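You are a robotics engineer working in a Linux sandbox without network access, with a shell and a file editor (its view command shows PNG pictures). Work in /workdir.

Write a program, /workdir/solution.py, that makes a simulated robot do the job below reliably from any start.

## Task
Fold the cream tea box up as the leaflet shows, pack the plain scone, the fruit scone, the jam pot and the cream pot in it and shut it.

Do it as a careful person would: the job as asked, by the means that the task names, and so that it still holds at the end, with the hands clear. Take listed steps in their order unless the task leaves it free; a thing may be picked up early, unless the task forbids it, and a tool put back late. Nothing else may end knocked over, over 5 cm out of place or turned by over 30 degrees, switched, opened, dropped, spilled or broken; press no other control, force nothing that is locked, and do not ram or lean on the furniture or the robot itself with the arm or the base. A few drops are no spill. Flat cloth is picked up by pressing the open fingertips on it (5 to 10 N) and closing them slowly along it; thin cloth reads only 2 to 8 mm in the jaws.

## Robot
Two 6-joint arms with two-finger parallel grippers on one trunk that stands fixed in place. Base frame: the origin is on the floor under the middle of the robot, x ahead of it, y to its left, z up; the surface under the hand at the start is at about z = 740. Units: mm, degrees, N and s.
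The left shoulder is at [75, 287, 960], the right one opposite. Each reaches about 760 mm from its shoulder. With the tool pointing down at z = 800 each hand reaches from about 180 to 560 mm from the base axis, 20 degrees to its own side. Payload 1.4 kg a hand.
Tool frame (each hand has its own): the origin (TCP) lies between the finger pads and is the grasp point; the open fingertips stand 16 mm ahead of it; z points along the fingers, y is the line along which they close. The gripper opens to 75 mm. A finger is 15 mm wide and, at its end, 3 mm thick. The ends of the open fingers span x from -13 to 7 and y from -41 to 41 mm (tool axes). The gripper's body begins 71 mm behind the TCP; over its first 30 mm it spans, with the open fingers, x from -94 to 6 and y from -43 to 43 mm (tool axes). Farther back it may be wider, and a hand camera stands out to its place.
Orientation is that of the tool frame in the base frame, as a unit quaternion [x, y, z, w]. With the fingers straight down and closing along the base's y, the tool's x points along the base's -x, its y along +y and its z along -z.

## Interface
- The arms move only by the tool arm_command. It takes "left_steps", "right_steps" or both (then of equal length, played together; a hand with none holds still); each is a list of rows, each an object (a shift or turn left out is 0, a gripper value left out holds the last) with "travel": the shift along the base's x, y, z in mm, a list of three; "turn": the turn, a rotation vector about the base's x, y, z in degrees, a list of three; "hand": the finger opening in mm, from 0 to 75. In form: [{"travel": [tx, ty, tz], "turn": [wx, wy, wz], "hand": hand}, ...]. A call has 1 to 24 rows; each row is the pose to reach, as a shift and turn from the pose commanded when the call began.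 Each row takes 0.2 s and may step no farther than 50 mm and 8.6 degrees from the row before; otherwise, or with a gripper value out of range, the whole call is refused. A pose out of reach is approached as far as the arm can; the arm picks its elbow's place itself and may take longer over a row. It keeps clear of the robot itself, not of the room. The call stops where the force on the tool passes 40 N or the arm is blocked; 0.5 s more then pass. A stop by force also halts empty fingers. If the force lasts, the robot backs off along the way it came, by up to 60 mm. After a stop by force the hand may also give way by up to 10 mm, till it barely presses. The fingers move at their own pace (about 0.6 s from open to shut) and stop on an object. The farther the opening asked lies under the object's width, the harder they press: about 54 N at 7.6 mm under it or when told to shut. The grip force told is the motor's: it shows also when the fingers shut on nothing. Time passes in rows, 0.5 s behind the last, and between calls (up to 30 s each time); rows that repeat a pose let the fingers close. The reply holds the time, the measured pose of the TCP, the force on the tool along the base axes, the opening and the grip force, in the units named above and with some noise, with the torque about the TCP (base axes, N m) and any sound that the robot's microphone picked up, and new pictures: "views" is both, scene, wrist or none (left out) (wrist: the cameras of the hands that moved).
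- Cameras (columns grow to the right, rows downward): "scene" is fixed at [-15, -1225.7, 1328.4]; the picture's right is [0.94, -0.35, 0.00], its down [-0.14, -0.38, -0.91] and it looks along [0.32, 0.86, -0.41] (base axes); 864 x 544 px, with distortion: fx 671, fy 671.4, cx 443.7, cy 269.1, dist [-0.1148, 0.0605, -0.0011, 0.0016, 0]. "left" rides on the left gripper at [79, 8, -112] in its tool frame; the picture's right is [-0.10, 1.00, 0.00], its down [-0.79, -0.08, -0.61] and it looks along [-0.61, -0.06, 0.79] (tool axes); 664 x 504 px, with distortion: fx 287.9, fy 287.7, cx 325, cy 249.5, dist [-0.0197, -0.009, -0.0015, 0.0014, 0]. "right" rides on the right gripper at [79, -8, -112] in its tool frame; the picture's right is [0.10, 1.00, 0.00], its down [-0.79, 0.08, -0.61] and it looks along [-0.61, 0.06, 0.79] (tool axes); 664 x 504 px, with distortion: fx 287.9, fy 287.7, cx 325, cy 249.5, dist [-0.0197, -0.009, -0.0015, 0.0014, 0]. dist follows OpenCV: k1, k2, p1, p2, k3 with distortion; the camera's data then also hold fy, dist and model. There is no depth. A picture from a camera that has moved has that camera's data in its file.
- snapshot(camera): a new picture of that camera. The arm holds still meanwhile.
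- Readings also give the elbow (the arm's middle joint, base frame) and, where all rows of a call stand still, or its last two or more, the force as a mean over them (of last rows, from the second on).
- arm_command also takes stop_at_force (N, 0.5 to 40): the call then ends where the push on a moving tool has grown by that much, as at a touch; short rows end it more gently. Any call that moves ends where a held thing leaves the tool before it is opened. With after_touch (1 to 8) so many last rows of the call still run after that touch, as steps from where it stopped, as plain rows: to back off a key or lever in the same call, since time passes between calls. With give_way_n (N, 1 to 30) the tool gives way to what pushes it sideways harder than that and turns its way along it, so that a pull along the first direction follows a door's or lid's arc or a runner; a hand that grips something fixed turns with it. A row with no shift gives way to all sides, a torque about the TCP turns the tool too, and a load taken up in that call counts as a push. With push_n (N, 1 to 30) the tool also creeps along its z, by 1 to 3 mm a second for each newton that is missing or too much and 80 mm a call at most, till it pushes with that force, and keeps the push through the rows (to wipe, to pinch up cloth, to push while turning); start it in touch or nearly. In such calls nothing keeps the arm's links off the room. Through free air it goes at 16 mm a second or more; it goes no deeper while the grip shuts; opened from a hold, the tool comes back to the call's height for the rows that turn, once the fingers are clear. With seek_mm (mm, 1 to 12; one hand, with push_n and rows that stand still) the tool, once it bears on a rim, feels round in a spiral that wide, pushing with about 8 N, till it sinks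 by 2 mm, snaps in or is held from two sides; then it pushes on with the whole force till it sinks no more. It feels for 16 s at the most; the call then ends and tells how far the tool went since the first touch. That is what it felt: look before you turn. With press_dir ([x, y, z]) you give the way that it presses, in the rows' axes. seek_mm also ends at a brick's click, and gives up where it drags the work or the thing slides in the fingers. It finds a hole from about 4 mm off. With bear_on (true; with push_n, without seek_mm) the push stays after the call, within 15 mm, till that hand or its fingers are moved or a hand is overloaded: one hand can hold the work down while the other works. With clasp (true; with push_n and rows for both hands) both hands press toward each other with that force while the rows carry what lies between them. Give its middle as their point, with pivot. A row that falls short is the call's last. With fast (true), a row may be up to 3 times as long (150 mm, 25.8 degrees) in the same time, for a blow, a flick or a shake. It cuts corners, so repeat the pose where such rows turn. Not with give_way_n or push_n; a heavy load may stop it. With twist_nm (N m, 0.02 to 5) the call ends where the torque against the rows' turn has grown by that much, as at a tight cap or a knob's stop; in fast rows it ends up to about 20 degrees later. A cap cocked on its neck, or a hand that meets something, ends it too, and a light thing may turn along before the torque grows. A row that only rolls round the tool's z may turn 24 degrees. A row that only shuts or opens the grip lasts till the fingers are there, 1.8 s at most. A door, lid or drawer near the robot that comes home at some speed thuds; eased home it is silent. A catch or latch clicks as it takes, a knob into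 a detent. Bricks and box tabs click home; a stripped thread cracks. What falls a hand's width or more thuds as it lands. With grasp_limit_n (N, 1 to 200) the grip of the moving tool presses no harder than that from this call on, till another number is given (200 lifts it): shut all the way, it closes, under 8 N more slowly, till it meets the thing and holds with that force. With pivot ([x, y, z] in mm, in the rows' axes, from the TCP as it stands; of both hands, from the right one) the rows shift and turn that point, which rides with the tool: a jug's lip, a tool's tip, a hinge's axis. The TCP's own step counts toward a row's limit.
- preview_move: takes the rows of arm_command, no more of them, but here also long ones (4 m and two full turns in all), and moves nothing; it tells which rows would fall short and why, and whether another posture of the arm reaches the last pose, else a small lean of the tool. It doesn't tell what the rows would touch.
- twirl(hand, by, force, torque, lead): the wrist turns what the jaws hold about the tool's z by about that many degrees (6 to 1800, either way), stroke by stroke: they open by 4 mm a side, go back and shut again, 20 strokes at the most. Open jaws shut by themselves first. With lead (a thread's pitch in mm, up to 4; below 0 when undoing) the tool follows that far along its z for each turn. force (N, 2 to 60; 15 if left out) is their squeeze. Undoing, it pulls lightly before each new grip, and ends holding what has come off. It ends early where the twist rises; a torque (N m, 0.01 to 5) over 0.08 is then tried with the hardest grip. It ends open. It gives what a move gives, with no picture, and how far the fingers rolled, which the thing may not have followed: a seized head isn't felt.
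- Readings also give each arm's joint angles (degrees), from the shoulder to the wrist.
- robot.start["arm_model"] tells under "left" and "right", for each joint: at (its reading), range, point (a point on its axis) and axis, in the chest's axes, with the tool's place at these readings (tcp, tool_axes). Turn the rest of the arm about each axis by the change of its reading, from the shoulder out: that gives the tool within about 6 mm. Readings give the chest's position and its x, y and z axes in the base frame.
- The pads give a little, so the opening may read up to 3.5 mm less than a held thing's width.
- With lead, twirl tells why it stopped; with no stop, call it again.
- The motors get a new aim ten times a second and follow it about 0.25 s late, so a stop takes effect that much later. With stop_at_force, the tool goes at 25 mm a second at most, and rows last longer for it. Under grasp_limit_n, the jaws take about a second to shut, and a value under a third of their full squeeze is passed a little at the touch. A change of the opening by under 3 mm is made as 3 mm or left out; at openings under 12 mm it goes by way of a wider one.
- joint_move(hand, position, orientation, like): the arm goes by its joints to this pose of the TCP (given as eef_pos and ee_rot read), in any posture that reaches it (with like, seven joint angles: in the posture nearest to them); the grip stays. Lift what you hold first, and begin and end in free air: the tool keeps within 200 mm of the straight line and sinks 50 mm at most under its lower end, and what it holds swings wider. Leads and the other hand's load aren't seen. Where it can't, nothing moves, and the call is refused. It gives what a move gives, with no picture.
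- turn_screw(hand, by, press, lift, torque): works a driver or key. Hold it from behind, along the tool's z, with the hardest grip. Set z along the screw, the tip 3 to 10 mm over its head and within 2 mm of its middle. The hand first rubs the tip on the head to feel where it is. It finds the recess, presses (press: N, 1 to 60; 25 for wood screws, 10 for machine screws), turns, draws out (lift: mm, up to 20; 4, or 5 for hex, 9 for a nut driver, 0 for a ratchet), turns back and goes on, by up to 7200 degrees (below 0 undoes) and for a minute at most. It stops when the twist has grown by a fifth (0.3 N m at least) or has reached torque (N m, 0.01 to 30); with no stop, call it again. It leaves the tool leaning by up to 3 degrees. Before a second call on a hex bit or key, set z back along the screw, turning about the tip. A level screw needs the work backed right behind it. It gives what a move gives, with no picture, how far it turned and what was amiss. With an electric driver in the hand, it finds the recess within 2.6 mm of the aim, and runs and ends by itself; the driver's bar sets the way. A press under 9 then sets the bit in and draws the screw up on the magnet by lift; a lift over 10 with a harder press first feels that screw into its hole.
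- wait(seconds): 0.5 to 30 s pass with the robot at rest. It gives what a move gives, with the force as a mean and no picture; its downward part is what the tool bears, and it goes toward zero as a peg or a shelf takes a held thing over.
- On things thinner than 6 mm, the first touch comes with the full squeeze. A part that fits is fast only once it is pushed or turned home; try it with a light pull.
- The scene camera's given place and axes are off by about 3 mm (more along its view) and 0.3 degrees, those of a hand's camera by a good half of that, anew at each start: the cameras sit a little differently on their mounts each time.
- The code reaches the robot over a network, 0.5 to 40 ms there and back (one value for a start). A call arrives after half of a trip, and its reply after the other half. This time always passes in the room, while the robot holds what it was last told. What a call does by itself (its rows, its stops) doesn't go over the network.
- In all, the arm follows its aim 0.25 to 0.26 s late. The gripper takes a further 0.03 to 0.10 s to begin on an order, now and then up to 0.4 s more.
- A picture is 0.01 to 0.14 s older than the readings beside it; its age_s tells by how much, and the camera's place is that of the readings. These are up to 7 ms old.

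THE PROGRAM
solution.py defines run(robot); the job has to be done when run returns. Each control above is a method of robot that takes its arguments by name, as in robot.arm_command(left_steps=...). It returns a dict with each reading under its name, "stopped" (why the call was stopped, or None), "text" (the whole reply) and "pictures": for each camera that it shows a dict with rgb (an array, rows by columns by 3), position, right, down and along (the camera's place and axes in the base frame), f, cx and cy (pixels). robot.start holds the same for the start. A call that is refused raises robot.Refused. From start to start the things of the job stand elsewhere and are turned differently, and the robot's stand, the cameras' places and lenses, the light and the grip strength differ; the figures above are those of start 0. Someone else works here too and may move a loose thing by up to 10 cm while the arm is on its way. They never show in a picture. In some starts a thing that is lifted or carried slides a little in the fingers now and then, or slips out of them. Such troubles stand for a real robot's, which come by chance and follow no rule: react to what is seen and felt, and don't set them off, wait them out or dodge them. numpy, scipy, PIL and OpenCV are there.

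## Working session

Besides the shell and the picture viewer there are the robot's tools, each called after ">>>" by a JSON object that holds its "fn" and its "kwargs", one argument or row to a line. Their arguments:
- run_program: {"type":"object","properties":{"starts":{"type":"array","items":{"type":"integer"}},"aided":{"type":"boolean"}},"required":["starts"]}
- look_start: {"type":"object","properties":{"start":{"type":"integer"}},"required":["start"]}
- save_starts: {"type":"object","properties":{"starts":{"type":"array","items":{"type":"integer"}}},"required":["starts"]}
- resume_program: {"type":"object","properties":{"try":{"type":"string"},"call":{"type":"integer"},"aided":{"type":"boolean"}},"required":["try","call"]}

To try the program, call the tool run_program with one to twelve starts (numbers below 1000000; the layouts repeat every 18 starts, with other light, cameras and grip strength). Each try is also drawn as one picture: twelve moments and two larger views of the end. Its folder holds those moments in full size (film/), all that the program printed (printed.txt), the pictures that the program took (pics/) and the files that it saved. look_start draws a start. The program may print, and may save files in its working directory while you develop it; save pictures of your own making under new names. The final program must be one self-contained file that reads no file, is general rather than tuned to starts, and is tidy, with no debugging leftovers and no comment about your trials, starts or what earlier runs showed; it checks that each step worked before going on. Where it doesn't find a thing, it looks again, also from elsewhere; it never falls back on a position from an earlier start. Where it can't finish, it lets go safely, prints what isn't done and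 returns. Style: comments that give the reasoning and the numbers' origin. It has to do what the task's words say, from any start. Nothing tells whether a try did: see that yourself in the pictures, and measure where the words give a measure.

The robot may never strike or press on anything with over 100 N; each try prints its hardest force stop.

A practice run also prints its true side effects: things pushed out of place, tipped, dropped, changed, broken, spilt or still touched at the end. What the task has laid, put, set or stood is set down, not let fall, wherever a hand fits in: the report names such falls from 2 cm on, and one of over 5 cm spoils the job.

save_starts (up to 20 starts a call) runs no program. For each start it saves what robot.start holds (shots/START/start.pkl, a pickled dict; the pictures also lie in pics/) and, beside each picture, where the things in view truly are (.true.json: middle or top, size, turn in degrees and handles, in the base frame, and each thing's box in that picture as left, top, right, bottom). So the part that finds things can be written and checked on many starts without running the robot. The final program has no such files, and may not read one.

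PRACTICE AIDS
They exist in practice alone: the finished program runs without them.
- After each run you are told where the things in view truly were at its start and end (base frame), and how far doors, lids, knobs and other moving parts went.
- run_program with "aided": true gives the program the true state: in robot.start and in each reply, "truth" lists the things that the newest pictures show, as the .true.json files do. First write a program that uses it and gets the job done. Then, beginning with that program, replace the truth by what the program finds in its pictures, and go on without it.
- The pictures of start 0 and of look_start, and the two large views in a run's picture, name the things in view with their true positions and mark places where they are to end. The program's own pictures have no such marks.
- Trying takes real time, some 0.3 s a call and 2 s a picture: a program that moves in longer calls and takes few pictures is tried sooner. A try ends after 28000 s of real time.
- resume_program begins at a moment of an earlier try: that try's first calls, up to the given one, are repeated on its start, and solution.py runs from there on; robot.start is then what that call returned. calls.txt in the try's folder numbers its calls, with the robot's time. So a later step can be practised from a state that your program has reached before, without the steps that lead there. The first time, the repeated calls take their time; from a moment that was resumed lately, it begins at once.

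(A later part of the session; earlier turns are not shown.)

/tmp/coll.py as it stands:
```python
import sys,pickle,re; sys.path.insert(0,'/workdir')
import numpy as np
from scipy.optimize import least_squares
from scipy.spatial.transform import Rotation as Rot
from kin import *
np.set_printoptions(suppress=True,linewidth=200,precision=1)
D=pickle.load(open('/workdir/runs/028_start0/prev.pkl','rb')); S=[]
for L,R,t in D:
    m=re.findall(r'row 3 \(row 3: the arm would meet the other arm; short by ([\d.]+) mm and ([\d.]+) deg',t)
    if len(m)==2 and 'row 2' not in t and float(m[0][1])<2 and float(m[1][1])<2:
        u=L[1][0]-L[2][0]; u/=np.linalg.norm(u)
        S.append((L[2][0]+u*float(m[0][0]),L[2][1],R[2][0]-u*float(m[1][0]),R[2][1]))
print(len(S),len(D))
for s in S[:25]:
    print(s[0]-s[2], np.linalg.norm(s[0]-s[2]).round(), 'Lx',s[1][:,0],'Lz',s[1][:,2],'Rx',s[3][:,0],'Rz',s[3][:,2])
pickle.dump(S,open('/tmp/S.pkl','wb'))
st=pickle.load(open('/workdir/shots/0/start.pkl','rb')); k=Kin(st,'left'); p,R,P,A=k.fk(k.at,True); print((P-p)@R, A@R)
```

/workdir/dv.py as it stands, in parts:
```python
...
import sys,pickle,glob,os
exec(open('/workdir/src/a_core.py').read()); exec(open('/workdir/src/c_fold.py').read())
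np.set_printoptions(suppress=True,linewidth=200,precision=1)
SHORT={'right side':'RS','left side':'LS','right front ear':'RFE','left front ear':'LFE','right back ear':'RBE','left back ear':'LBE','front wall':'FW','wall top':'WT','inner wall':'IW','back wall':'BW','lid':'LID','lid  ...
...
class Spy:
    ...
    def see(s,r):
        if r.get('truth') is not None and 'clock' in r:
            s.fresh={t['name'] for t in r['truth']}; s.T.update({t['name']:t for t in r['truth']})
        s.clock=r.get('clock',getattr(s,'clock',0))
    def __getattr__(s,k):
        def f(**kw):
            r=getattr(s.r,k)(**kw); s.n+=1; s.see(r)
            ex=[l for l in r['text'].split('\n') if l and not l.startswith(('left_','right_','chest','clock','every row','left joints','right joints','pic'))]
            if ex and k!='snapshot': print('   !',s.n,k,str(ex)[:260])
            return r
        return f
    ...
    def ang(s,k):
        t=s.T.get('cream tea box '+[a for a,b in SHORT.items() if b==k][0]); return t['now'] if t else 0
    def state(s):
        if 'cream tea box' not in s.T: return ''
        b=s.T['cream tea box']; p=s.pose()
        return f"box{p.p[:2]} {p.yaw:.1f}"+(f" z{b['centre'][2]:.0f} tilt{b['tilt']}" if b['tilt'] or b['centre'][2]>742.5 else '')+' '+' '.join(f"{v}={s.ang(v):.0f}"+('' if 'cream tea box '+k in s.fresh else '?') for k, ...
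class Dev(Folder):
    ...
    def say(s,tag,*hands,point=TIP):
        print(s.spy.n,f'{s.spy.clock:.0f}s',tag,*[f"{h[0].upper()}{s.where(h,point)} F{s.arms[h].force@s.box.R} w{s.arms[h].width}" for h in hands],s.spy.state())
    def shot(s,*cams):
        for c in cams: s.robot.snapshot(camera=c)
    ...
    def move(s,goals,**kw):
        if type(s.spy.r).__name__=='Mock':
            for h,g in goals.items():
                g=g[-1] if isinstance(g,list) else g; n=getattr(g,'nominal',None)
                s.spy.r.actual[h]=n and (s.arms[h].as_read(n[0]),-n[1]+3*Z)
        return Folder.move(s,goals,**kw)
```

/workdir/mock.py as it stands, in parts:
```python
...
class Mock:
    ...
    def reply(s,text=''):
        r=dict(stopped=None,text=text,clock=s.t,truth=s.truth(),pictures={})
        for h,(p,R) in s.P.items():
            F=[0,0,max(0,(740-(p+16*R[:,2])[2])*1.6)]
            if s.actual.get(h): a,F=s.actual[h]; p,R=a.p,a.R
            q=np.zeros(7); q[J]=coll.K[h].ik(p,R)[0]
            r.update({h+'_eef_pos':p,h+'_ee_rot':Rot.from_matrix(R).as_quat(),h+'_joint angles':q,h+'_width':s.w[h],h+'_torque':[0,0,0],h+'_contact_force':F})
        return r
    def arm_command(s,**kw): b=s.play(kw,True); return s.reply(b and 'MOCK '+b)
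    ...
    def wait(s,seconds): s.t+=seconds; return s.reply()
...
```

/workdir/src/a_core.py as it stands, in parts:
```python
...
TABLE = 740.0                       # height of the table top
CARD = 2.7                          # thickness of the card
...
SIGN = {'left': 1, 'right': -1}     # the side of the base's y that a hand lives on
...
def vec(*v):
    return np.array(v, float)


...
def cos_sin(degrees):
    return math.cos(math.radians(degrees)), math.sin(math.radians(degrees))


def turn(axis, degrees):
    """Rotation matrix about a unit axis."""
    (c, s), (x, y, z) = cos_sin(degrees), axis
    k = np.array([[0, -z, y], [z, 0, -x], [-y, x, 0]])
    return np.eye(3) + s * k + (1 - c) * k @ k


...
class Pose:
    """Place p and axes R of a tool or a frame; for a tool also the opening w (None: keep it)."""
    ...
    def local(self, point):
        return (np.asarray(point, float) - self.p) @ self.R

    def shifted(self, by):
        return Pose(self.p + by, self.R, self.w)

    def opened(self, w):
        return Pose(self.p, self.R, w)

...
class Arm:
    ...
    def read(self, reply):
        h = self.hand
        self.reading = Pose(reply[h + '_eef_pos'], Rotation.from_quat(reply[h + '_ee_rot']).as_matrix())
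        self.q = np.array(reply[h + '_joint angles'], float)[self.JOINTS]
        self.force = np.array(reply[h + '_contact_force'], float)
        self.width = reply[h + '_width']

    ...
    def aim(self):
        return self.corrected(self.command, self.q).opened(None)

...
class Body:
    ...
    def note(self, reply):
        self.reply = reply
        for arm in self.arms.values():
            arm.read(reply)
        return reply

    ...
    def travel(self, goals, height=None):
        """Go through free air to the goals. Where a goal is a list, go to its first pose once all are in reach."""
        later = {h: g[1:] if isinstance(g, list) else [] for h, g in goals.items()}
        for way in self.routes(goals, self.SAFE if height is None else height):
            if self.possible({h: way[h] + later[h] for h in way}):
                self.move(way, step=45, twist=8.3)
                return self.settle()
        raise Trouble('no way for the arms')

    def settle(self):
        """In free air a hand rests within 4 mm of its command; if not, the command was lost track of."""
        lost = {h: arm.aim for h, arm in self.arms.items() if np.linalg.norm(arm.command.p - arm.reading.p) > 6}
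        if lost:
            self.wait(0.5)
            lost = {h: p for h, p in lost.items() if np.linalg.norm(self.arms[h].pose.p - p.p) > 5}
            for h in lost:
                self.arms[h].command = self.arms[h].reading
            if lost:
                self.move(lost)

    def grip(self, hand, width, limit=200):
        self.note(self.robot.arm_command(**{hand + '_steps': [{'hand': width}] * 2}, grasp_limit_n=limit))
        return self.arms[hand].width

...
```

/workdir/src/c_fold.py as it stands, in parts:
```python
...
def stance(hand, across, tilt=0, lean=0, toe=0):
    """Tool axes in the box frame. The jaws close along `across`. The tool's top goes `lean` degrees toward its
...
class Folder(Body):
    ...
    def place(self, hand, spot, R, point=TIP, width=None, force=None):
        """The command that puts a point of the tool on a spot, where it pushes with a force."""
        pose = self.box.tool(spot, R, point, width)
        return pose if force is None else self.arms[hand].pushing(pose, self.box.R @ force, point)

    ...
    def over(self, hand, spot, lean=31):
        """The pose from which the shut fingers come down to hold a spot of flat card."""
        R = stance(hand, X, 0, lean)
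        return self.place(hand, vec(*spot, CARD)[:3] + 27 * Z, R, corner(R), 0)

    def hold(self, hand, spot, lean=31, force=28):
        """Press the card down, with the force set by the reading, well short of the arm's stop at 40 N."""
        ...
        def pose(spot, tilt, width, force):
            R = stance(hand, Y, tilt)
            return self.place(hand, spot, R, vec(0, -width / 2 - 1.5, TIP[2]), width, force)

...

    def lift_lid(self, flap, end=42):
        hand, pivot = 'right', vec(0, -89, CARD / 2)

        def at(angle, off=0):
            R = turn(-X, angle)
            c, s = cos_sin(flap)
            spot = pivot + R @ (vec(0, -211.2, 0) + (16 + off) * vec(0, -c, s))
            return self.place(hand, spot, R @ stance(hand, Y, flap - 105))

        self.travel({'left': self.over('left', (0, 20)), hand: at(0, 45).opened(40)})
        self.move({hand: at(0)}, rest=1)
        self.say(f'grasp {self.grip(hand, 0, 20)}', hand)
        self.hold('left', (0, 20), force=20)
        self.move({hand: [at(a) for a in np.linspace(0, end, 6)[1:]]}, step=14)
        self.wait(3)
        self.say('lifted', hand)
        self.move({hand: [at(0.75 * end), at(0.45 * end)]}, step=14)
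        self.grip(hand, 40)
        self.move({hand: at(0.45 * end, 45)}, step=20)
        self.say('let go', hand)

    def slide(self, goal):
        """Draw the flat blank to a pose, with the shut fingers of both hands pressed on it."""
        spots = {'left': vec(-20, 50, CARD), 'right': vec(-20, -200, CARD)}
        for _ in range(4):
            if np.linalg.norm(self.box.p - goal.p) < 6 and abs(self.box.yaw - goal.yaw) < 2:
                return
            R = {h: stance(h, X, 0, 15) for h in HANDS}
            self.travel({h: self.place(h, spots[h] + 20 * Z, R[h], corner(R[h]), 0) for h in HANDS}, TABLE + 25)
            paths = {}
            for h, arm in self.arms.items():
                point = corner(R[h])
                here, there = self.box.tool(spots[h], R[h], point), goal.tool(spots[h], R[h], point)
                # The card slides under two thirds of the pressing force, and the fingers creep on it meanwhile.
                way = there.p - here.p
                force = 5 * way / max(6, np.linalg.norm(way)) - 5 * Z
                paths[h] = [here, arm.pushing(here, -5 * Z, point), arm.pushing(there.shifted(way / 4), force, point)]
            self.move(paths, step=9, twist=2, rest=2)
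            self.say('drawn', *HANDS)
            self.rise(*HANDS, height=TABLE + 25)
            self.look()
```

```bash
cd /workdir
python3 - <<'E'
s=open('src/c_fold.py').read()
a=s.index('    def lift_lid'); b=s.index('    def slide(self, goal):')
s=s[:a]+'''    def lift_lid(self, end=58):
        hand, pivot = 'right', vec(0, -89, CARD / 2)

        def at(angle, off=0):
            R = stance(hand, X, 0, 30 - 0.5 * angle)
            return self.place(hand, pivot + turn(-X, angle) @ vec(-79.5, -135, 14) - off * R[:, 2], R)

        self.travel({'left': self.over('left', (0, 20)), hand: at(0, 45).opened(40)})
        self.move({hand: at(0)}, rest=1)
        self.say(f'grasp {self.grip(hand, 0, 20)}', hand)
        self.hold('left', (0, 20), force=20)
        self.move({hand: [at(a) for a in np.linspace(0, end, 6)[1:]]}, step=14)
        self.wait(3)
        self.say('lifted', hand)
        self.move({hand: [at(0.75 * end), at(0.45 * end)]}, step=14)
        self.grip(hand, 30)
        self.move({hand: at(0.45 * end, 50)}, step=20)
        self.say('let go', hand)

'''+s[b:]
open('src/c_fold.py','w').write(s)
s=open('dv.py').read()
s=s.replace('''s.T.update({t['name']:t for t in r['truth']})
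''','''s.T.update({t['name']:t for t in r['truth']}); s.derive()
''')
s=s.replace('''    def __getattr__(s,k):''','''    def derive(s):
        "back wall and lid angles from whichever of their neighbours is in view"
        N='cream tea box '
        if N[:-1] not in s.fresh: return
        loc=lambda n,k:s.pose().local(s.T[N+n][k])[1:]-(0,1.3)
        put=lambda n,a:(s.T.setdefault(N+n,{'axis':[-1,0,0]}).update(now=a),s.extra.add(N+n))
        s.extra=set(); hinge=None
        if N+'lid' in s.fresh: hinge=loc('lid','pivot')
        elif N+'lid flap' in s.fresh:
            v=loc('lid flap','pivot')-(-89,0); L=np.linalg.norm(v)
            lid=np.degrees(np.arccos(np.clip((L*L-43.2**2-168**2)/2/43.2/168,-1,1)))
            if N+'back wall' not in s.fresh: put('back wall',np.degrees(np.arctan2(v[1],-v[0])-np.arcsin(168*np.sin(np.radians(lid))/L))%360)
            put('lid',lid)
        if hinge is not None and N+'back wall' not in s.fresh: put('back wall',np.degrees(np.arctan2(hinge[1],-89-hinge[0])))
    extra=()
    def __getattr__(s,k):''')
s=s.replace("('' if 'cream tea box '+k in s.fresh else '?')","('' if 'cream tea box '+k in s.fresh else '~' if 'cream tea box '+k in s.extra else '?')")
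s=s.replace("for k,v in SHORT.items() if abs(s.ang(v))>1.5)","for k,v in SHORT.items() if abs(s.ang(v))>1.5 and not (v in s.quiet and abs(s.ang(v)-90)<4))")
s=s.replace("    extra=()\n","    extra=(); quiet=()\n")
open('dv.py','w').write(s)
E
cat > solution.py <<'E'
def run(robot):
    exec(open('/workdir/dv.py').read(),globals())
    d=Dev(robot); A=lambda k,m=0:max(m,d.spy.ang(k)); real=type(robot).__name__!='Mock'; d.spy.quiet='RS LS RFE LFE RBE LBE FW WT IW'.split()
    d.lift_lid(); d.shot('scene')
    def corner_at(bw,lid,r=168):
        return vec(0,-89,CARD/2)+43.2*vec(0,-cos_sin(bw)[0],cos_sin(bw)[1])+r*vec(0,-cos_sin(bw+lid)[0],cos_sin(bw+lid)[1])
    def at(bw,lid,tilt,off=0):
        R=stance('right',-Y,tilt); back=turn(X,tilt)@Z
        return d.place('right',corner_at(bw,lid)-(6+off)*(turn(X,tilt)@Y)-22*back,R,width=0)
    d.travel({'right':at(12,0,55,25)},TABLE+150)
    for bw,lid,tilt in ((20,2,55),(35,6,50),(50,8,42),(65,9,32),(80,10,20),(90,12,10),(90,25,0)):
        d.move({'right':at(bw,lid,tilt)},step=14,rest=1); d.say(f'push {bw} {lid}','right')
    d.wait(10); d.shot('scene')
    d.move({'right':[at(80,10,20),at(65,5,32),at(50,0,42,20)]},step=20); d.say('released','right'); d.shot('scene')
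E
python3 mock.py 407 12 -8 | grep -v '^[0-9]'
```

```text
worst [36. 59.  3.] time 49.599999999999994
```

>>> {"fn": "resume_program", "kwargs": {
  "try": "062_start0",
  "call": 234,
  "aided": true
}}

```text
start 0: the program crashed; ended at 585 s after 16 calls; force stops 1, the hardest at 46 N; side effects: tea carton is still touched; picture: runs/063_start0/film.png
truly, at the start (base frame, mm): cream tea box middle [443.0, 8.0, 741.0], turned 176.0 degrees; plain scone middle [447.0, 347.0, 760.0], turned 157.0 degrees; cream tea box inside top [442.0, 6.0, 743.0], turned 176.0 degrees; fruit scone middle [530.0, 312.0, 760.0], turned -163.0 degrees; jam pot middle [465.0, -460.0, 760.0], turned 110.0 degrees; cream pot middle [380.0, -490.0, 759.0], turned 110.0 degrees; cream tea box right back ear middle [330.0, -95.0, 741.0], turned to 0.0 degrees (shut 90.0, open 0.0); cream tea box right lid wing middle [333.0, -205.0, 741.0], turned to 0.0 degrees (shut 90.0, open 0.0); cream tea box right front ear middle [344.0, 127.0, 741.0], turned to -0.0 degrees (shut 90.0, open 0.0); cream tea box right side middle [337.0, 15.0, 741.0], turned to 0.0 degrees (shut 90.0, open 0.0); cream tea box lid middle [429.0, -208.0, 741.0], turned to 0.0 degrees (shut 90.0, open 0.0); cream tea box back wall middle [436.0, -103.0, 741.0], turned to -0.0 degrees (shut 90.0, open 0.0); cream tea box front wall middle [450.0, 118.0, 741.0], turned to -0.0 degrees (shut 90.0, open 0.0); cream tea box wall top middle [451.0, 143.0, 741.0], turned to 0.0 degrees (shut 90.0, open 0.0); cream tea box lid flap middle [423.0, -309.0, 741.0], turned to 0.0 degrees (shut 90.0, open 0.0); cream tea box inner wall middle [453.0, 168.0, 741.0], turned to 0.0 degrees (shut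 90.0, open 0.0)
truly, at the end (base frame, mm): cream tea box middle [405.0, 11.0, 741.0], turned 172.0 degrees; plain scone middle [447.0, 347.0, 760.0], turned 157.0 degrees; cream tea box inside top [405.0, 10.0, 743.0], turned 172.0 degrees; fruit scone middle [530.0, 312.0, 760.0], turned -163.0 degrees; jam pot middle [465.0, -460.0, 760.0], turned 110.0 degrees; cream pot middle [380.0, -490.0, 759.0], turned 110.0 degrees; cream tea box inner wall middle [417.0, 93.0, 764.0], turned to 90.7 degrees (shut 90.0, open 0.0); cream tea box wall top middle [417.0, 97.0, 785.0], turned to 88.4 degrees (shut 90.0, open 0.0); cream tea box lid flap middle [365.0, -266.0, 828.0], turned to 95.5 degrees (shut 90.0, open 0.0); cream tea box right front ear middle [361.0, 105.0, 763.0], turned to 89.5 degrees (shut 90.0, open 0.0); cream tea box left side middle [488.0, -1.0, 763.0], turned to 90.1 degrees (shut 90.0, open 0.0); cream tea box right side middle [322.0, 23.0, 763.0], turned to 89.2 degrees (shut 90.0, open 0.0); cream tea box lid middle [375.0, -195.0, 784.0], turned to -1.1 degrees (shut 90.0, open 0.0); cream tea box left back ear middle [452.0, -81.0, 763.0], turned to 92.6 degrees (shut 90.0, open 0.0); cream tea box right back ear middle [333.0, -66.0, 763.0], turned to 87.3 degrees (shut 90.0, open 0.0); cream tea box back wall middle [389.0, -97.0, 749.0], turned to 20.5 degrees (shut 90.0, open 0.0)
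truly, parts that move: cream tea box right back ear turns from 90 (shut) to 0 (open) degrees: 0 at the start, 0 to 87.4 on the way, 87.3 at the end; cream tea box right lid wing turns from 90 (shut) to 0 (open) degrees: 0 at the start, 0 to 89.6 on the way, 89.1 at the end; cream tea box right front ear turns from 90 (shut) to 0 (open) degrees: -0 at the start, -0 to 89.5 on the way, 89.5 at the end; cream tea box right side turns from 90 (shut) to 0 (open) degrees: 0 at the start, 0 to 89.3 on the way, 89.2 at the end; cream tea box lid turns from 90 (shut) to 0 (open) degrees: 0 at the start, -2.1 to 9.6 on the way, -1.1 at the end; cream tea box back wall turns from 90 (shut) to 0 (open) degrees: -0 at the start, -3.7 to 57.8 on the way, 20.5 at the end; cream tea box front wall turns from 90 (shut) to 0 (open) degrees: -0 at the start, -0 to -0 on the way, -0 at the end; cream tea box wall top turns from 90 (shut) to 0 (open) degrees: 0 at the start, 0 to 88.4 on the way, 88.4 at the end
4 564s grasp 2.3 R[ -80.5 -222.6   17.2] F[ 1.4  0.2 -0.4] w2.3 box[405.  12.] -8.0 z743 tilt1 BW=-4 LID=3 FL=96 RW=89 LW=92
8 574s lifted R[ -80.6 -147.1  119.5] F[-1.5 -0.7 -7.4] w2.3 box[405.  11.] -8.0 BW=58 LID=-2 FL=96 RW=90 LW=92
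11 578s let go R[ -80.  -217.8  120.9] F[ 0.4  0.6 -2.5] w30.4 box[405.  11.] -8.0 BW=20 FL=96 RW=89 LW=92
   ! 16 arm_command ['stops so far: 1, the hardest at 46 N', 'stopped in row 4 (left hand): the force on the tool passed its limit at 46 N (the readings are from after the stop); the commanded pose is now the measured one']
Traceback (most recent call last):
  File "solution.py", line 10, in run
    d.travel({'right':at(12,0,55,25)},TABLE+150)
    ~~~~~~~~^^^^^^^^^^^^^^^^^^^^^^^^^^^^^^^^^^^^
  File "<string>", line 267, in travel
  File "<string>", line 279, in settle
  File "<string>", line 71, in move
  File "<string>", line 219, in move
<run_path>.Trouble: stopped in row 4 (left hand): the force on the tool passed its limit at 46 N (the readings are from after the stop); the commanded pose is now the measured one
```

```bash
cd /workdir; python3 - <<'E'
s=open('src/a_core.py').read()
s=s.replace("return self.settle()","return self.settle(goals)")
s=s.replace("def settle(self):","def settle(self, hands):")
s=s.replace("lost = {h: arm.aim for h, arm in self.arms.items() if np.linalg.norm(arm.command.p - arm.reading.p) > 6}",
"lost = {h: arm.aim for h, arm in self.arms.items()\n                if h in hands and np.linalg.norm(arm.command.p - arm.reading.p) > 6}")
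open('src/a_core.py','w').write(s)
s=open('solution.py').read()
s=s.replace("    d.lift_lid(); d.shot('scene')\n","")
open('solution.py','w').write(s)
E
sed -n 244,247p runs/063_start0/calls.txt
```

```text
244 577.1 s arm_command
245 578.3 s arm_command
246 578.3 s snapshot
247 578.4 s preview_move
```

>>> {"fn": "resume_program", "kwargs": {
  "try": "063_start0",
  "call": 245,
  "aided": true
}}

```text
start 0: the program ran to its end; ended at 608 s after 13 calls; force stops 0; side effects: tea carton is still touched; picture: runs/064_start0/film.png
truly, at the start (base frame, mm): cream tea box middle [443.0, 8.0, 741.0], turned 176.0 degrees; plain scone middle [447.0, 347.0, 760.0], turned 157.0 degrees; cream tea box inside top [442.0, 6.0, 743.0], turned 176.0 degrees; fruit scone middle [530.0, 312.0, 760.0], turned -163.0 degrees; jam pot middle [465.0, -460.0, 760.0], turned 110.0 degrees; cream pot middle [380.0, -490.0, 759.0], turned 110.0 degrees; cream tea box right back ear middle [330.0, -95.0, 741.0], turned to 0.0 degrees (shut 90.0, open 0.0); cream tea box right lid wing middle [333.0, -205.0, 741.0], turned to 0.0 degrees (shut 90.0, open 0.0); cream tea box right front ear middle [344.0, 127.0, 741.0], turned to -0.0 degrees (shut 90.0, open 0.0); cream tea box right side middle [337.0, 15.0, 741.0], turned to 0.0 degrees (shut 90.0, open 0.0); cream tea box lid middle [429.0, -208.0, 741.0], turned to 0.0 degrees (shut 90.0, open 0.0); cream tea box back wall middle [436.0, -103.0, 741.0], turned to -0.0 degrees (shut 90.0, open 0.0); cream tea box front wall middle [450.0, 118.0, 741.0], turned to -0.0 degrees (shut 90.0, open 0.0); cream tea box wall top middle [451.0, 143.0, 741.0], turned to 0.0 degrees (shut 90.0, open 0.0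); cream tea box lid flap middle [423.0, -309.0, 741.0], turned to 0.0 degrees (shut 90.0, open 0.0); cream tea box inner wall middle [453.0, 168.0, 741.0], turned to 0.0 degrees (shut 90.0, open 0.0)
truly, at the end (base frame, mm): cream tea box middle [405.0, 11.0, 741.0], turned 172.0 degrees; plain scone middle [447.0, 347.0, 760.0], turned 157.0 degrees; fruit scone middle [530.0, 312.0, 760.0], turned -163.0 degrees; jam pot middle [465.0, -460.0, 760.0], turned 110.0 degrees; cream pot middle [380.0, -490.0, 759.0], turned 110.0 degrees; cream tea box lid flap middle [376.0, -189.0, 917.0], turned to 95.5 degrees (shut 90.0, open 0.0); cream tea box inner wall middle [417.0, 93.0, 764.0], turned to 90.7 degrees (shut 90.0, open 0.0); cream tea box wall top middle [417.0, 97.0, 785.0], turned to 88.4 degrees (shut 90.0, open 0.0); cream tea box right front ear middle [361.0, 105.0, 763.0], turned to 89.5 degrees (shut 90.0, open 0.0); cream tea box lid middle [381.0, -156.0, 840.0], turned to 10.4 degrees (shut 90.0, open 0.0); cream tea box right side middle [321.0, 24.0, 763.0], turned to 89.2 degrees (shut 90.0, open 0.0); cream tea box left side middle [488.0, -1.0, 763.0], turned to 90.1 degrees (shut 90.0, open 0.0); cream tea box right lid wing middle [303.0, -133.0, 852.0], turned to 89.1 degrees (shut 90.0, open 0.0); cream tea box left lid wing middle [460.0, -155.0, 852.0], turned to 91.7 degrees (shut 90.0, open 0.0); cream tea box right back ear middle [333.0, -66.0, 763.0], turned to 87.6 degrees (shut 90.0, open 0.0); cream tea box left back ear middle [452.0, -81.0, 763.0], turned to 92.6 degrees (shut 90.0, open 0.0)
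truly, parts that move: cream tea box right back ear turns from 90 (shut) to 0 (open) degrees: 0 at the start, 0 to 90.1 on the way, 87.6 at the end; cream tea box right lid wing turns from 90 (shut) to 0 (open) degrees: 0 at the start, 0 to 89.6 on the way, 89.1 at the end; cream tea box right front ear turns from 90 (shut) to 0 (open) degrees: -0 at the start, -0 to 89.5 on the way, 89.5 at the end; cream tea box right side turns from 90 (shut) to 0 (open) degrees: 0 at the start, 0 to 89.3 on the way, 89.2 at the end; cream tea box lid turns from 90 (shut) to 0 (open) degrees: 0 at the start, -2.1 to 24.7 on the way, 10.4 at the end; cream tea box back wall turns from 90 (shut) to 0 (open) degrees: -0 at the start, -3.7 to 90.6 on the way, 44 at the end; cream tea box front wall turns from 90 (shut) to 0 (open) degrees: -0 at the start, -0 to -0 on the way, -0 at the end; cream tea box wall top turns from 90 (shut) to 0 (open) degrees: 0 at the start, 0 to 88.4 on the way, 88.4 at the end
3 584s push 20 2 R[   0.1 -272.2   61.2] F[ 1.1 -0.9 -1.6] w0.0 box[405.  11.] -8.0 BW=22 FL=96 RW=89 LW=92
4 586s push 35 6 R[   0.  -239.2  118.1] F[ 1.6 -0.3 -0.6] w0.0 box[405.  11.] -8.0 BW=37 LID=3 FL=96 RW=89 LW=92
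5 588s push 50 8 R[   0.4 -196.2  156.6] F[ 0.9 -0.2 -0.7] w0.0 box[405.  11.] -8.0 BW=51 LID=7 FL=96 RW=89 LW=92
6 590s push 65 9 R[  -0.5 -148.4  180.7] F[-1.3 -0.5 -1.5] w0.0 box[405.  11.] -8.0 BW=65 LID=9 FL=96 RW=89 LW=92
7 591s push 80 10 R[ -1.9 -96.4 190.4] F[-3.3 -2.  -0.3] w0.0 box[405.  11.] -8.0 BW=81 LID=9 FL=96 RW=89 LW=92
8 593s push 90 12 R[ -1.9 -58.9 187.3] F[-2.5 -3.  -1.2] w0.0 box[405.  11.] -8.0 BW=91 LID=11 FL=96 RW=89 LW=92
9 594s push 90 25 R[ -1.1 -27.1 175.6] F[-3.8 -3.8 -1.6] w0.0 box[405.  11.] -8.0 BW=91 LID=25 FL=96 RW=89 LW=92
12 608s released R[  -0.5 -229.2  131.1] F[-0.1  0.6  0.1] w0.0 box[405.  11.] -8.0 BW=44 LID=10 FL=96 RW=89 LW=92
```

```bash
cd /workdir
cat > solution.py <<'E'
def run(robot):
    exec(open('/workdir/dv.py').read(),globals())
    d=Dev(robot); A=lambda k,m=0:max(m,d.spy.ang(k)); real=type(robot).__name__!='Mock'; d.spy.quiet='RS LS RFE LFE RBE LBE FW WT IW RW LW'.split()
    L=d.arms['left']
    if real:
        d.note(d.robot.arm_command(left_steps=[{'travel':[0,0,z]} for z in (10,20,40,60,80,90)])); d.wait(0.5); L.command=L.reading
    d.move({'right':d.arms['right'].aim.shifted(vec(0,-90,0))},step=30)
    items={'plain scone':('left',(447,347),25,(33,33),5),'fruit scone':('left',(530,312),25,(-33,33),5),'jam pot':('right',(465,-460),20,(33,-33),12),'cream pot':('right',(380,-490),24,(-33,-33),12)}
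    for name,(hand,xy,r,spot,limit) in items.items():
        arm=d.arms[hand]; lean=15
        away=np.degrees(np.arctan2(xy[1]-300*SIGN[hand],xy[0]-60))
        R=turn(Z,away)@stance(hand,Y,0,lean); grab=Pose(vec(*xy,766),R,75)
        d.travel({hand:grab.shifted(55*Z)},TABLE+(90 if hand=='left' or name=='jam pot' else 90))
        d.move({hand:grab},rest=1); w=d.grip(hand,0,limit); print(name,'grip',w,d.reply[hand+'_grip_force'],arm.pose.p)
        f0=arm.force[2]; d.move({hand:grab.shifted(55*Z).opened(None)},step=20,rest=3); print(' lifted',arm.width,arm.force,d.spy.T.get(name,{}).get('centre'))
        put=Pose(d.box.at(vec(*spot,26-5+CARD+1)),d.box.R@turn(Z,-35*SIGN[hand] if hand=='left' else 10)@stance(hand,Y,0,lean))
        if hand=='right': d.move({hand:Pose(d.box.at(vec(-150,-230,82)),put.R)},step=35,twist=8); d.move({hand:Pose(d.box.at(vec(-140,-40,82)),put.R)},step=35,twist=8)
        d.move({hand:put.shifted(57*Z)},step=35,twist=8,rest=1); d.move({hand:put},step=10,rest=2); d.say(' down',hand)
        d.grip(hand,w+9); d.move({hand:put.shifted(65*Z)},step=20); t=d.spy.T.get(name); print(' put',t and (d.box.local(t['centre']),t['tilt']))
        if hand=='right' and name=='jam pot': d.move({hand:[Pose(d.box.at(vec(-140,-40,90)),put.R),Pose(d.box.at(vec(-150,-330,90)),put.R)]},step=40,twist=8)
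    d.shot('scene','left'); d.say('packed')
E
python3 mock.py 405 11 -8 | grep -v '^[0-9]'; tail -3 runs/064_start0/calls.txt
```

```text
256 604.9 s snapshot
257 608.2 s arm_command
258 608.3 s snapshotTraceback (most recent call last):
  File "/workdir/mock.py", line 48, in <module>
    m=Mock([float(x) for x in sys.argv[1:4]] or (443,8,-3.4)); runpy.run_path('solution.py')['run'](m); print('worst',np.round(m.worst),'time',m.t)
                                                               ~~~~~~~~~~~~~~~~~~~~~~~~~~~~~~~~~~~~^^^
  File "solution.py", line 14, in run
    d.move({hand:grab},rest=1); w=d.grip(hand,0,limit); print(name,'grip',w,d.reply[hand+'_grip_force'],arm.pose.p)
                                                                            ~~~~~~~^^^^^^^^^^^^^^^^^^^^
KeyError: 'left_grip_force'
```

```bash
cd /workdir; sed -i "s/h+'_contact_force':F})/h+'_contact_force':F,h+'_grip_force':0})/" mock.py; python3 mock.py 405 11 -8 | grep -v '^[0-9]'
```

```text
plain scone grip 0 0 [446.8 346.9 765.8]
 lifted 0 [0. 0. 0.] None
 put None
fruit scone grip 0 0 [529.7 311.9 765.8]
 lifted 0 [0. 0. 0.] None
 put None
jam pot grip 0 0 [ 464.8 -459.7  765.6]
 lifted 0 [0. 0. 0.] None
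   ! 25 arm_command ['MOCK row 9 apart/trunk/margin [176.  -1.  28.] at left[381.  51. 829.] right[ 276. -251.  823.]']
   ! 26 arm_command ['MOCK row 1 apart/trunk/margin [126.  -5.  25.] at left[381.  51. 829.] right[ 223. -173.  823.]']
   ! 27 arm_command ['MOCK row 1 apart/trunk/margin [-3.  2. 54.] at left[381.  51. 829.] right[271.  -3. 824.]']
   ! 28 arm_command ['MOCK row 1 apart/trunk/margin [-17. 146.  47.] at left[381.  51. 829.] right[431. -21. 816.]']
   ! 29 arm_command ['MOCK row 1 apart/trunk/margin [-22. 147.  55.] at left[381.  51. 829.] right[432. -21. 768.]']
   ! 30 arm_command ['MOCK row 1 apart/trunk/margin [-24. 147.  53.] at left[381.  51. 829.] right[432. -21. 785.]']
 put None
   ! 31 arm_command ['MOCK row 1 apart/trunk/margin [-22. 130.  46.] at left[381.  51. 829.] right[414. -19. 833.]']
   ! 32 preview_move ['would fall short row 1 apart/trunk/margin [233.  -5.  18.] at left[381.  51. 829.] right[ 208. -291.  847.]']
   ! 33 preview_move ['would fall short row 1 apart/trunk/margin [233.  -5.  18.] at left[381.  51. 829.] right[ 208. -291.  847.]']
   ! 34 preview_move ['would fall short row 1 apart/trunk/margin [233.  -5.  18.] at left[381.  51. 829.] right[ 208. -291.  847.]']
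   ! 35 preview_move ['would fall short row 1 apart/trunk/margin [233.  -5.  18.] at left[381.  51. 829.] right[ 208. -291.  847.]']Traceback (most recent call last):
  File "/workdir/mock.py", line 48, in <module>
    m=Mock([float(x) for x in sys.argv[1:4]] or (443,8,-3.4)); runpy.run_path('solution.py')['run'](m); print('worst',np.round(m.worst),'time',m.t)
                                                               ~~~~~~~~~~~~~~~~~~~~~~~~~~~~~~~~~~~~^^^
  File "solution.py", line 13, in run
    d.travel({hand:grab.shifted(55*Z)},TABLE+(90 if hand=='left' or name=='jam pot' else 90))
    ~~~~~~~~^^^^^^^^^^^^^^^^^^^^^^^^^^^^^^^^^^^^^^^^^^^^^^^^^^^^^^^^^^^^^^^^^^^^^^^^^^^^^^^^^
  File "<string>", line 268, in travel
<run_path>.Trouble: no way for the arms
```

```bash
cd /workdir; python3 - <<'E'
s=open('solution.py').read()
s=s.replace("""        d.travel({hand:grab.shifted(55*Z)},TABLE+(90 if hand=='left' or name=='jam pot' else 90))""","""        if name=='jam pot': d.travel({'left':Pose(vec(380,330,880),DOWN)})
        d.travel({hand:grab.shifted(55*Z)},TABLE+(225 if name=='cream pot' else 90))""")
s=s.replace("""        if hand=='right': d.move({hand:Pose(d.box.at(vec(-150,-230,82)),put.R)},step=35,twist=8); d.move({hand:Pose(d.box.at(vec(-140,-40,82)),put.R)},step=35,twist=8)
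""","""        if hand=='right': d.move({hand:[grab.shifted(215*Z).opened(None),put.shifted(215*Z)]},step=35,twist=8)
""")
s=s.replace("""        if hand=='right' and name=='jam pot': d.move({hand:[Pose(d.box.at(vec(-140,-40,90)),put.R),Pose(d.box.at(vec(-150,-330,90)),put.R)]},step=40,twist=8)
""","")
open('solution.py','w').write(s)
E
python3 mock.py 405 11 -8 | grep -v '^[0-9]'
```

```text
plain scone grip 0 0 [446.8 346.9 765.8]
 lifted 0 [0. 0. 0.] None
 put None
fruit scone grip 0 0 [529.7 311.9 765.8]
 lifted 0 [0. 0. 0.] None
 put None
jam pot grip 0 0 [ 464.8 -459.7  765.6]
 lifted 0 [0. 0. 0.] None
 put None
cream pot grip 0 0 [ 379.8 -489.6  765.6]
 lifted 0 [0. 0. 0.] None
 put None
worst [73. 81.  3.] time 67.20000000000002
```

>>> {"fn": "resume_program", "kwargs": {
  "try": "064_start0",
  "call": 257,
  "aided": true
}}

```text
start 0: the program ran to its end; ended at 690 s after 45 calls; force stops 0; side effects: none; picture: runs/065_start0/film.png
truly, at the start (base frame, mm): cream tea box middle [443.0, 8.0, 741.0], turned 176.0 degrees; plain scone middle [447.0, 347.0, 760.0], turned 157.0 degrees; cream tea box inside top [442.0, 6.0, 743.0], turned 176.0 degrees; fruit scone middle [530.0, 312.0, 760.0], turned -163.0 degrees; jam pot middle [465.0, -460.0, 760.0], turned 110.0 degrees; cream pot middle [380.0, -490.0, 759.0], turned 110.0 degrees; cream tea box right back ear middle [330.0, -95.0, 741.0], turned to 0.0 degrees (shut 90.0, open 0.0); cream tea box right lid wing middle [333.0, -205.0, 741.0], turned to 0.0 degrees (shut 90.0, open 0.0); cream tea box right front ear middle [344.0, 127.0, 741.0], turned to -0.0 degrees (shut 90.0, open 0.0); cream tea box right side middle [337.0, 15.0, 741.0], turned to 0.0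 degrees (shut 90.0, open 0.0); cream tea box lid middle [429.0, -208.0, 741.0], turned to 0.0 degrees (shut 90.0, open 0.0); cream tea box back wall middle [436.0, -103.0, 741.0], turned to -0.0 degrees (shut 90.0, open 0.0); cream tea box front wall middle [450.0, 118.0, 741.0], turned to -0.0 degrees (shut 90.0, open 0.0); cream tea box wall top middle [451.0, 143.0, 741.0], turned to 0.0 degrees (shut 90.0, open 0.0); cream tea box lid flap middle [423.0, -309.0, 741.0], turned to 0.0 degrees (shut 90.0, open 0.0); cream tea box inner wall middle [453.0, 168.0, 741.0], turned to 0.0 degrees (shut 90.0, open 0.0)
truly, at the end (base frame, mm): cream tea box middle [398.0, 19.0, 741.0], turned 173.0 degrees; plain scone middle [443.0, 43.0, 758.0], turned 108.0 degrees; cream tea box inside top [398.0, 17.0, 743.0], turned 173.0 degrees; fruit scone middle [376.0, 54.0, 758.0], turned 153.0 degrees; jam pot middle [434.0, -26.0, 758.0], turned 134.0 degrees; cream pot middle [370.0, -15.0, 757.0], turned 142.0 degrees; cream tea box right back ear middle [328.0, -59.0, 763.0], turned to 87.5 degrees (shut 90.0, open 0.0); cream tea box right side middle [315.0, 30.0, 763.0], turned to 89.2 degrees (shut 90.0, open 0.0); cream tea box back wall middle [385.0, -85.0, 756.0], turned to 42.6 degrees (shut 90.0, open 0.0); cream tea box left back ear middle [447.0, -73.0, 763.0], turned to 92.6 degrees (shut 90.0, open 0.0); cream tea box right lid wing middle [298.0, -130.0, 849.0], turned to 89.0 degrees (shut 90.0, open 0.0); cream tea box left side middle [482.0, 8.0, 763.0], turned to 90.0 degrees (shut 90.0, open 0.0); cream tea box wall top middle [410.0, 104.0, 785.0], turned to 88.4 degrees (shut 90.0, open 0.0); cream tea box lid middle [376.0, -152.0, 837.0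], turned to 9.4 degrees (shut 90.0, open 0.0); cream tea box inner wall middle [409.0, 101.0, 764.0], turned to 90.7 degrees (shut 90.0, open 0.0); cream tea box right front ear middle [353.0, 112.0, 763.0], turned to 89.5 degrees (shut 90.0, open 0.0)
truly, parts that move: cream tea box right back ear turns from 90 (shut) to 0 (open) degrees: 0 at the start, 0 to 87.6 on the way, 87.5 at the end; cream tea box right lid wing turns from 90 (shut) to 0 (open) degrees: 0 at the start, 0 to 89.1 on the way, 89 at the end; cream tea box right front ear turns from 90 (shut) to 0 (open) degrees: -0 at the start, -0 to 89.5 on the way, 89.5 at the end; cream tea box right side turns from 90 (shut) to 0 (open) degrees: 0 at the start, 0 to 89.2 on the way, 89.2 at the end; cream tea box lid turns from 90 (shut) to 0 (open) degrees: 0 at the start, -1.1 to 24.7 on the way, 9.4 at the end; cream tea box back wall turns from 90 (shut) to 0 (open) degrees: -0 at the start, -0 to 90.6 on the way, 42.6 at the end; cream tea box front wall turns from 90 (shut) to 0 (open) degrees: -0 at the start, -0 to 89.3 on the way, 89.3 at the end; cream tea box wall top turns from 90 (shut) to 0 (open) degrees: 0 at the start, 0 to 88.4 on the way, 88.4 at the end
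plain scone grip 43.7 2.6 [448.6 347.6 766.1]
 lifted 40.7 [ 1.8 -0.3 -1.5] None
10 627s  down L[37.  33.5 11. ] F[-0.1  0.3 -0.2] w40.7 box[398.  19.] -7.5 BW=43 LID=9 FL=96
 put None
fruit scone grip 43.4 2.4 [531.6 313.9 766.5]
 lifted 40.5 [-1.1 -0.5 -0.3] [530.0, 312.0, 814.0]
19 643s  down L[-29.4  33.3  10.7] F[-0.6  0.3  1.1] w40.5 box[398.  19.] -7.5 BW=43 LID=9 FL=96
 put (array([-34.7,  38.5,  18. ]), 0)
jam pot grip 38.9 13.0 [ 464.2 -459.6  765.8]
 lifted 38.9 [-0.3 -0.5 -1. ] [465.0, -461.0, 811.0]
31 666s  down R[ 34.8 -31.9   8.6] F[ 1.  -0.3  0.3] w38.9 box[398.  19.] -7.5 BW=43 LID=9 FL=96?
 put (array([ 33.9, -32.6,  18. ]), 0)
cream pot grip 47.0 10.8 [ 379.8 -489.6  765.6]
 lifted 47.0 [ 0.4  0.6 -1.5] [379.0, -490.0, 811.0]
41 687s  down R[-30.7 -31.4   7.5] F[-0.6 -0.5  1.1] w47.0 box[398.  19.] -7.5 BW=43 LID=9 FL=96?
 put (array([-31. , -30.6,  17. ]), 0)
45 690s packed box[398.  19.] -7.5 BW=43 LID=9 FL=96?
```

```bash
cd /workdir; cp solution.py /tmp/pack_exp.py
cat > solution.py <<'E'
def run(robot):
    exec(open('/workdir/dv.py').read(),globals())
    d=Dev(robot); A=lambda k,m=0:max(m,d.spy.ang(k)); real=type(robot).__name__!='Mock'; d.spy.quiet='RS LS RFE LFE RBE LBE FW WT IW'.split()
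    def on_lid(bw,lid,r=168,off=0):
        c,s=cos_sin(bw+lid)
        return vec(0,-89,CARD/2)+43.2*vec(0,-cos_sin(bw)[0],cos_sin(bw)[1])+r*vec(0,-c,s)-(CARD/2+off)*vec(0,s,c)
    def at(bw,lid,lean,off=0,force=None):
        R=stance('right',X,0,lean)
        if bw+lid<138.6-lean: return d.place('right',on_lid(bw,lid,168,off),R,vec(-21,0,3),0,force)
        return d.place('right',on_lid(bw,lid,148,off),R,vec(-6,0,16),0,force)
    d.travel({'right':at(43,9,40,30)},TABLE+225)
    d.move({'right':[at(55,9,40),at(70,10,32),at(85,12,20)]},step=14,rest=1); d.say('up','right')
    for lid in (25,40,55,65,72,78,82,86,90):
        d.move({'right':at(90,lid,12)},step=10,rest=1); d.say(f'push {lid}','right')
    for f in (4,8,15):
        d.move({'right':at(90,90,12,0,-f*Z)},step=3,rest=2); d.say(f'press {f}','right')
    d.shot('scene'); d.wait(5)
    d.move({'right':at(90,90,12,40)},step=6,rest=3); d.say('off','right'); d.wait(10); d.say('later'); d.shot('scene','right')
E
python3 mock.py 398 19 -7.5 | grep -v '^[0-9]'; tail -4 runs/065_start0/calls.txt
```

```text
   ! 4 arm_command ['MOCK row 4 apart/trunk/margin [ -7. 210.  25.] at left[ 259.   88. 1011.] right[384. -37. 943.]']
   ! 5 arm_command ['MOCK row 1 apart/trunk/margin [ -8. 211.  22.] at left[ 259.   88. 1011.] right[388. -12. 935.]']
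   ! 6 arm_command ['MOCK row 1 apart/trunk/margin [-10. 205.  23.] at left[ 259.   88. 1011.] right[393.  24. 910.]']
   ! 7 arm_command ['MOCK row 1 apart/trunk/margin [-17. 200.  25.] at left[ 259.   88. 1011.] right[396.  48. 882.]']
   ! 8 arm_command ['MOCK row 1 apart/trunk/margin [-33. 197.  28.] at left[ 259.   88. 1011.] right[398.  60. 859.]']
   ! 9 arm_command ['MOCK row 1 apart/trunk/margin [-23. 197.  30.] at left[ 259.   88. 1011.] right[398.  65. 843.]']
   ! 10 arm_command ['MOCK row 1 apart/trunk/margin [-13. 197.  31.] at left[ 259.   88. 1011.] right[399.  69. 830.]']
   ! 11 arm_command ['MOCK row 1 apart/trunk/margin [-22. 197.  33.] at left[ 259.   88. 1011.] right[399.  70. 820.]']
   ! 12 arm_command ['MOCK row 1 apart/trunk/margin [-31. 198.  35.] at left[ 259.   88. 1011.] right[399.  71. 810.]']
   ! 13 arm_command ['MOCK row 1 apart/trunk/margin [-37. 197.  35.] at left[ 259.   88. 1011.] right[398.  70. 803.]']
   ! 14 arm_command ['MOCK row 1 apart/trunk/margin [-36. 195.  35.] at left[ 259.   88. 1011.] right[395.  67. 797.]']
   ! 15 arm_command ['MOCK row 1 apart/trunk/margin [-31. 193.  35.] at left[ 259.   88. 1011.] right[392.  63. 792.]']
   ! 18 arm_command ['MOCK row 1 apart/trunk/margin [-29. 191.  34.] at left[ 259.   88. 1011.] right[389.  60. 790.]']
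worst [-38.  99.   3.] time 42.7
299 688.4 s arm_command
300 689.7 s arm_command
301 689.8 s snapshot
302 689.8 s snapshot
```

>>> {"fn": "resume_program", "kwargs": {
  "try": "065_start0",
  "call": 300,
  "aided": true
}}

```text
start 0: the program ran to its end; ended at 735 s after 21 calls; force stops 0; side effects: tea carton lid is still touched; picture: runs/066_start0/film.png
truly, at the start (base frame, mm): cream tea box middle [443.0, 8.0, 741.0], turned 176.0 degrees; plain scone middle [447.0, 347.0, 760.0], turned 157.0 degrees; cream tea box inside top [442.0, 6.0, 743.0], turned 176.0 degrees; fruit scone middle [530.0, 312.0, 760.0], turned -163.0 degrees; jam pot middle [465.0, -460.0, 760.0], turned 110.0 degrees; cream pot middle [380.0, -490.0, 759.0], turned 110.0 degrees; cream tea box right back ear middle [330.0, -95.0, 741.0], turned to 0.0 degrees (shut 90.0, open 0.0); cream tea box right lid wing middle [333.0, -205.0, 741.0], turned to 0.0 degrees (shut 90.0, open 0.0); cream tea box right front ear middle [344.0, 127.0, 741.0], turned to -0.0 degrees (shut 90.0, open 0.0); cream tea box right side middle [337.0, 15.0, 741.0], turned to 0.0 degrees (shut 90.0, open 0.0); cream tea box lid middle [429.0, -208.0, 741.0], turned to 0.0 degrees (shut 90.0, open 0.0); cream tea box back wall middle [436.0, -103.0, 741.0], turned to -0.0 degrees (shut 90.0, open 0.0); cream tea box front wall middle [450.0, 118.0, 741.0], turned to -0.0 degrees (shut 90.0, open 0.0); cream tea box wall top middle [451.0, 143.0, 741.0], turned to 0.0 degrees (shut 90.0, open 0.0); cream tea box lid flap middle [423.0, -309.0, 741.0], turned to 0.0 degrees (shut 90.0, open 0.0); cream tea box inner wall middle [453.0, 168.0, 741.0], turned to 0.0 degrees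 (shut 90.0, open 0.0)
truly, at the end (base frame, mm): cream tea box middle [398.0, 19.0, 741.0], turned 173.0 degrees; cream tea box lid flap middle [408.0, 91.0, 812.0], turned to 95.5 degrees (shut 90.0, open 0.0); cream tea box wall top middle [409.0, 105.0, 785.0], turned to 88.3 degrees (shut 90.0, open 0.0); cream tea box lid middle [397.0, 8.0, 807.0], turned to 79.1 degrees (shut 90.0, open 0.0); cream tea box front wall middle [410.0, 108.0, 763.0], turned to 89.3 degrees (shut 90.0, open 0.0); cream tea box left lid wing middle [476.0, 5.0, 792.0], turned to 91.6 degrees (shut 90.0, open 0.0); cream tea box right lid wing middle [319.0, 25.0, 792.0], turned to 89.0 degrees (shut 90.0, open 0.0); cream tea box left side middle [482.0, 8.0, 763.0], turned to 90.0 degrees (shut 90.0, open 0.0); cream tea box right side middle [315.0, 30.0, 763.0], turned to 89.3 degrees (shut 90.0, open 0.0); cream tea box back wall middle [386.0, -71.0, 763.0], turned to 85.4 degrees (shut 90.0, open 0.0); cream tea box left back ear middle [446.0, -74.0, 763.0], turned to 89.4 degrees (shut 90.0, open 0.0); cream tea box right back ear middle [328.0, -58.0, 763.0], turned to 89.2 degrees (shut 90.0, open 0.0); scone tray middle [488.0, 329.0, 745.0], turned -113.0 degrees; box leaflet middle [702.0, -88.0, 873.0], turned -92.0 degrees
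truly, parts that move: cream tea box right back ear turns from 90 (shut) to 0 (open) degrees: 0 at the start, 0 to 90.1 on the way, 89.2 at the end; cream tea box right lid wing turns from 90 (shut) to 0 (open) degrees: 0 at the start, 0 to 89.1 on the way, 89 at the end; cream tea box right front ear turns from 90 (shut) to 0 (open) degrees: -0 at the start, -0 to 89.5 on the way, 89.5 at the end; cream tea box right side turns from 90 (shut) to 0 (open) degrees: 0 at the start, 0 to 89.3 on the way, 89.3 at the end; cream tea box lid turns from 90 (shut) to 0 (open) degrees: 0 at the start, 0 to 92 on the way, 79.1 at the end; cream tea box back wall turns from 90 (shut) to 0 (open) degrees: -0 at the start, -0 to 90.6 on the way, 85.4 at the end; cream tea box front wall turns from 90 (shut) to 0 (open) degrees: -0 at the start, -0 to 89.3 on the way, 89.3 at the end; cream tea box wall top turns from 90 (shut) to 0 (open) degrees: 0 at the start, 0 to 88.4 on the way, 88.3 at the end
3 698s up R[  0.4 -89.2 193.7] F[-1.5 -1.  -1.9] w0.0 box[398.  19.] -7.5 BW=80 LID=17 FL=96 RW=89 LW=92
4 700s push 25 R[  0.4 -39.4 181.6] F[3.7 2.7 1.9] w0.0 box[398.  19.] -7.5 BW=91 LID=22 FL=96 RW=89 LW=92
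5 702s push 40 R[  0.3  -3.9 158. ] F[-2.4 -2.9 -0.5] w0.0 box[399.  20.] -7.5 BW=91 LID=37 FL=96 RW=89 LW=92
6 704s push 55 R[  0.1  22.9 131.4] F[-2.5 -3.3 -0.3] w0.0 box[399.  20.] -7.5 BW=91 LID=52 FL=96 RW=89 LW=92
7 705s push 65 R[  0.2  35.9 109.6] F[-0.1 -0.7  0.8] w0.0 box[399.  20.] -7.5 BW=91 LID=62 FL=96 RW=89 LW=92
8 706s push 72 R[ 0.6 43.9 91.4] F[-1.8 -2.5  1.2] w0.0 box[399.  20.] -7.5 BW=91 LID=70 FL=96 RW=89 LW=92
9 707s push 78 R[ 0.6 48.3 77.3] F[-2.  -4.5  0.2] w0.0 box[399.  20.] -7.5 BW=91 LID=76 FL=96 RW=89 LW=92
10 708s push 82 R[ 0.7 49.9 67.8] F[-1.6 -2.  -0.5] w0.0 box[399.  20.] -7.5 BW=91 LID=80 FL=96 RW=89 LW=92
11 710s push 86 R[ 0.9 51.2 58.3] F[ 0.1 -0.3  1.3] w0.0 box[399.  20.] -7.5 BW=91 LID=84 FL=96 RW=89 LW=92
12 711s push 90 R[ 0.9 52.1 46.3] F[1.8 0.9 1. ] w0.0 box[399.  20.] -7.5 BW=91 LID=89 FL=96 RW=89 LW=92
13 712s press 4 R[-0.1 51.  41.6] F[1.2 1.4 1.5] w0.0 box[399.  20.] -7.5 BW=90 LID=91 FL=96 RW=89 LW=92
14 714s press 8 R[-0.5 49.8 38.7] F[2.5 2.4 5.6] w0.0 box[399.  20.] -7.5 BW=90 LID=92 FL=96 RW=89 LW=92
15 716s press 15 R[-1.1 48.3 36.8] F[-0.1 -0.9 13. ] w0.0 box[399.  20.] -7.5 BW=90 LID=92 FL=96 RW=89 LW=92
18 725s off R[ 0.2 51.5 84. ] F[-0.1 -1.1 -0.6] w0.0 box[398.  19.] -7.5 BW=85 LID=79 FL=96 RW=89 LW=92
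19 735s later box[398.  19.] -7.5 BW=85 LID=79 FL=96 RW=89 LW=92
```

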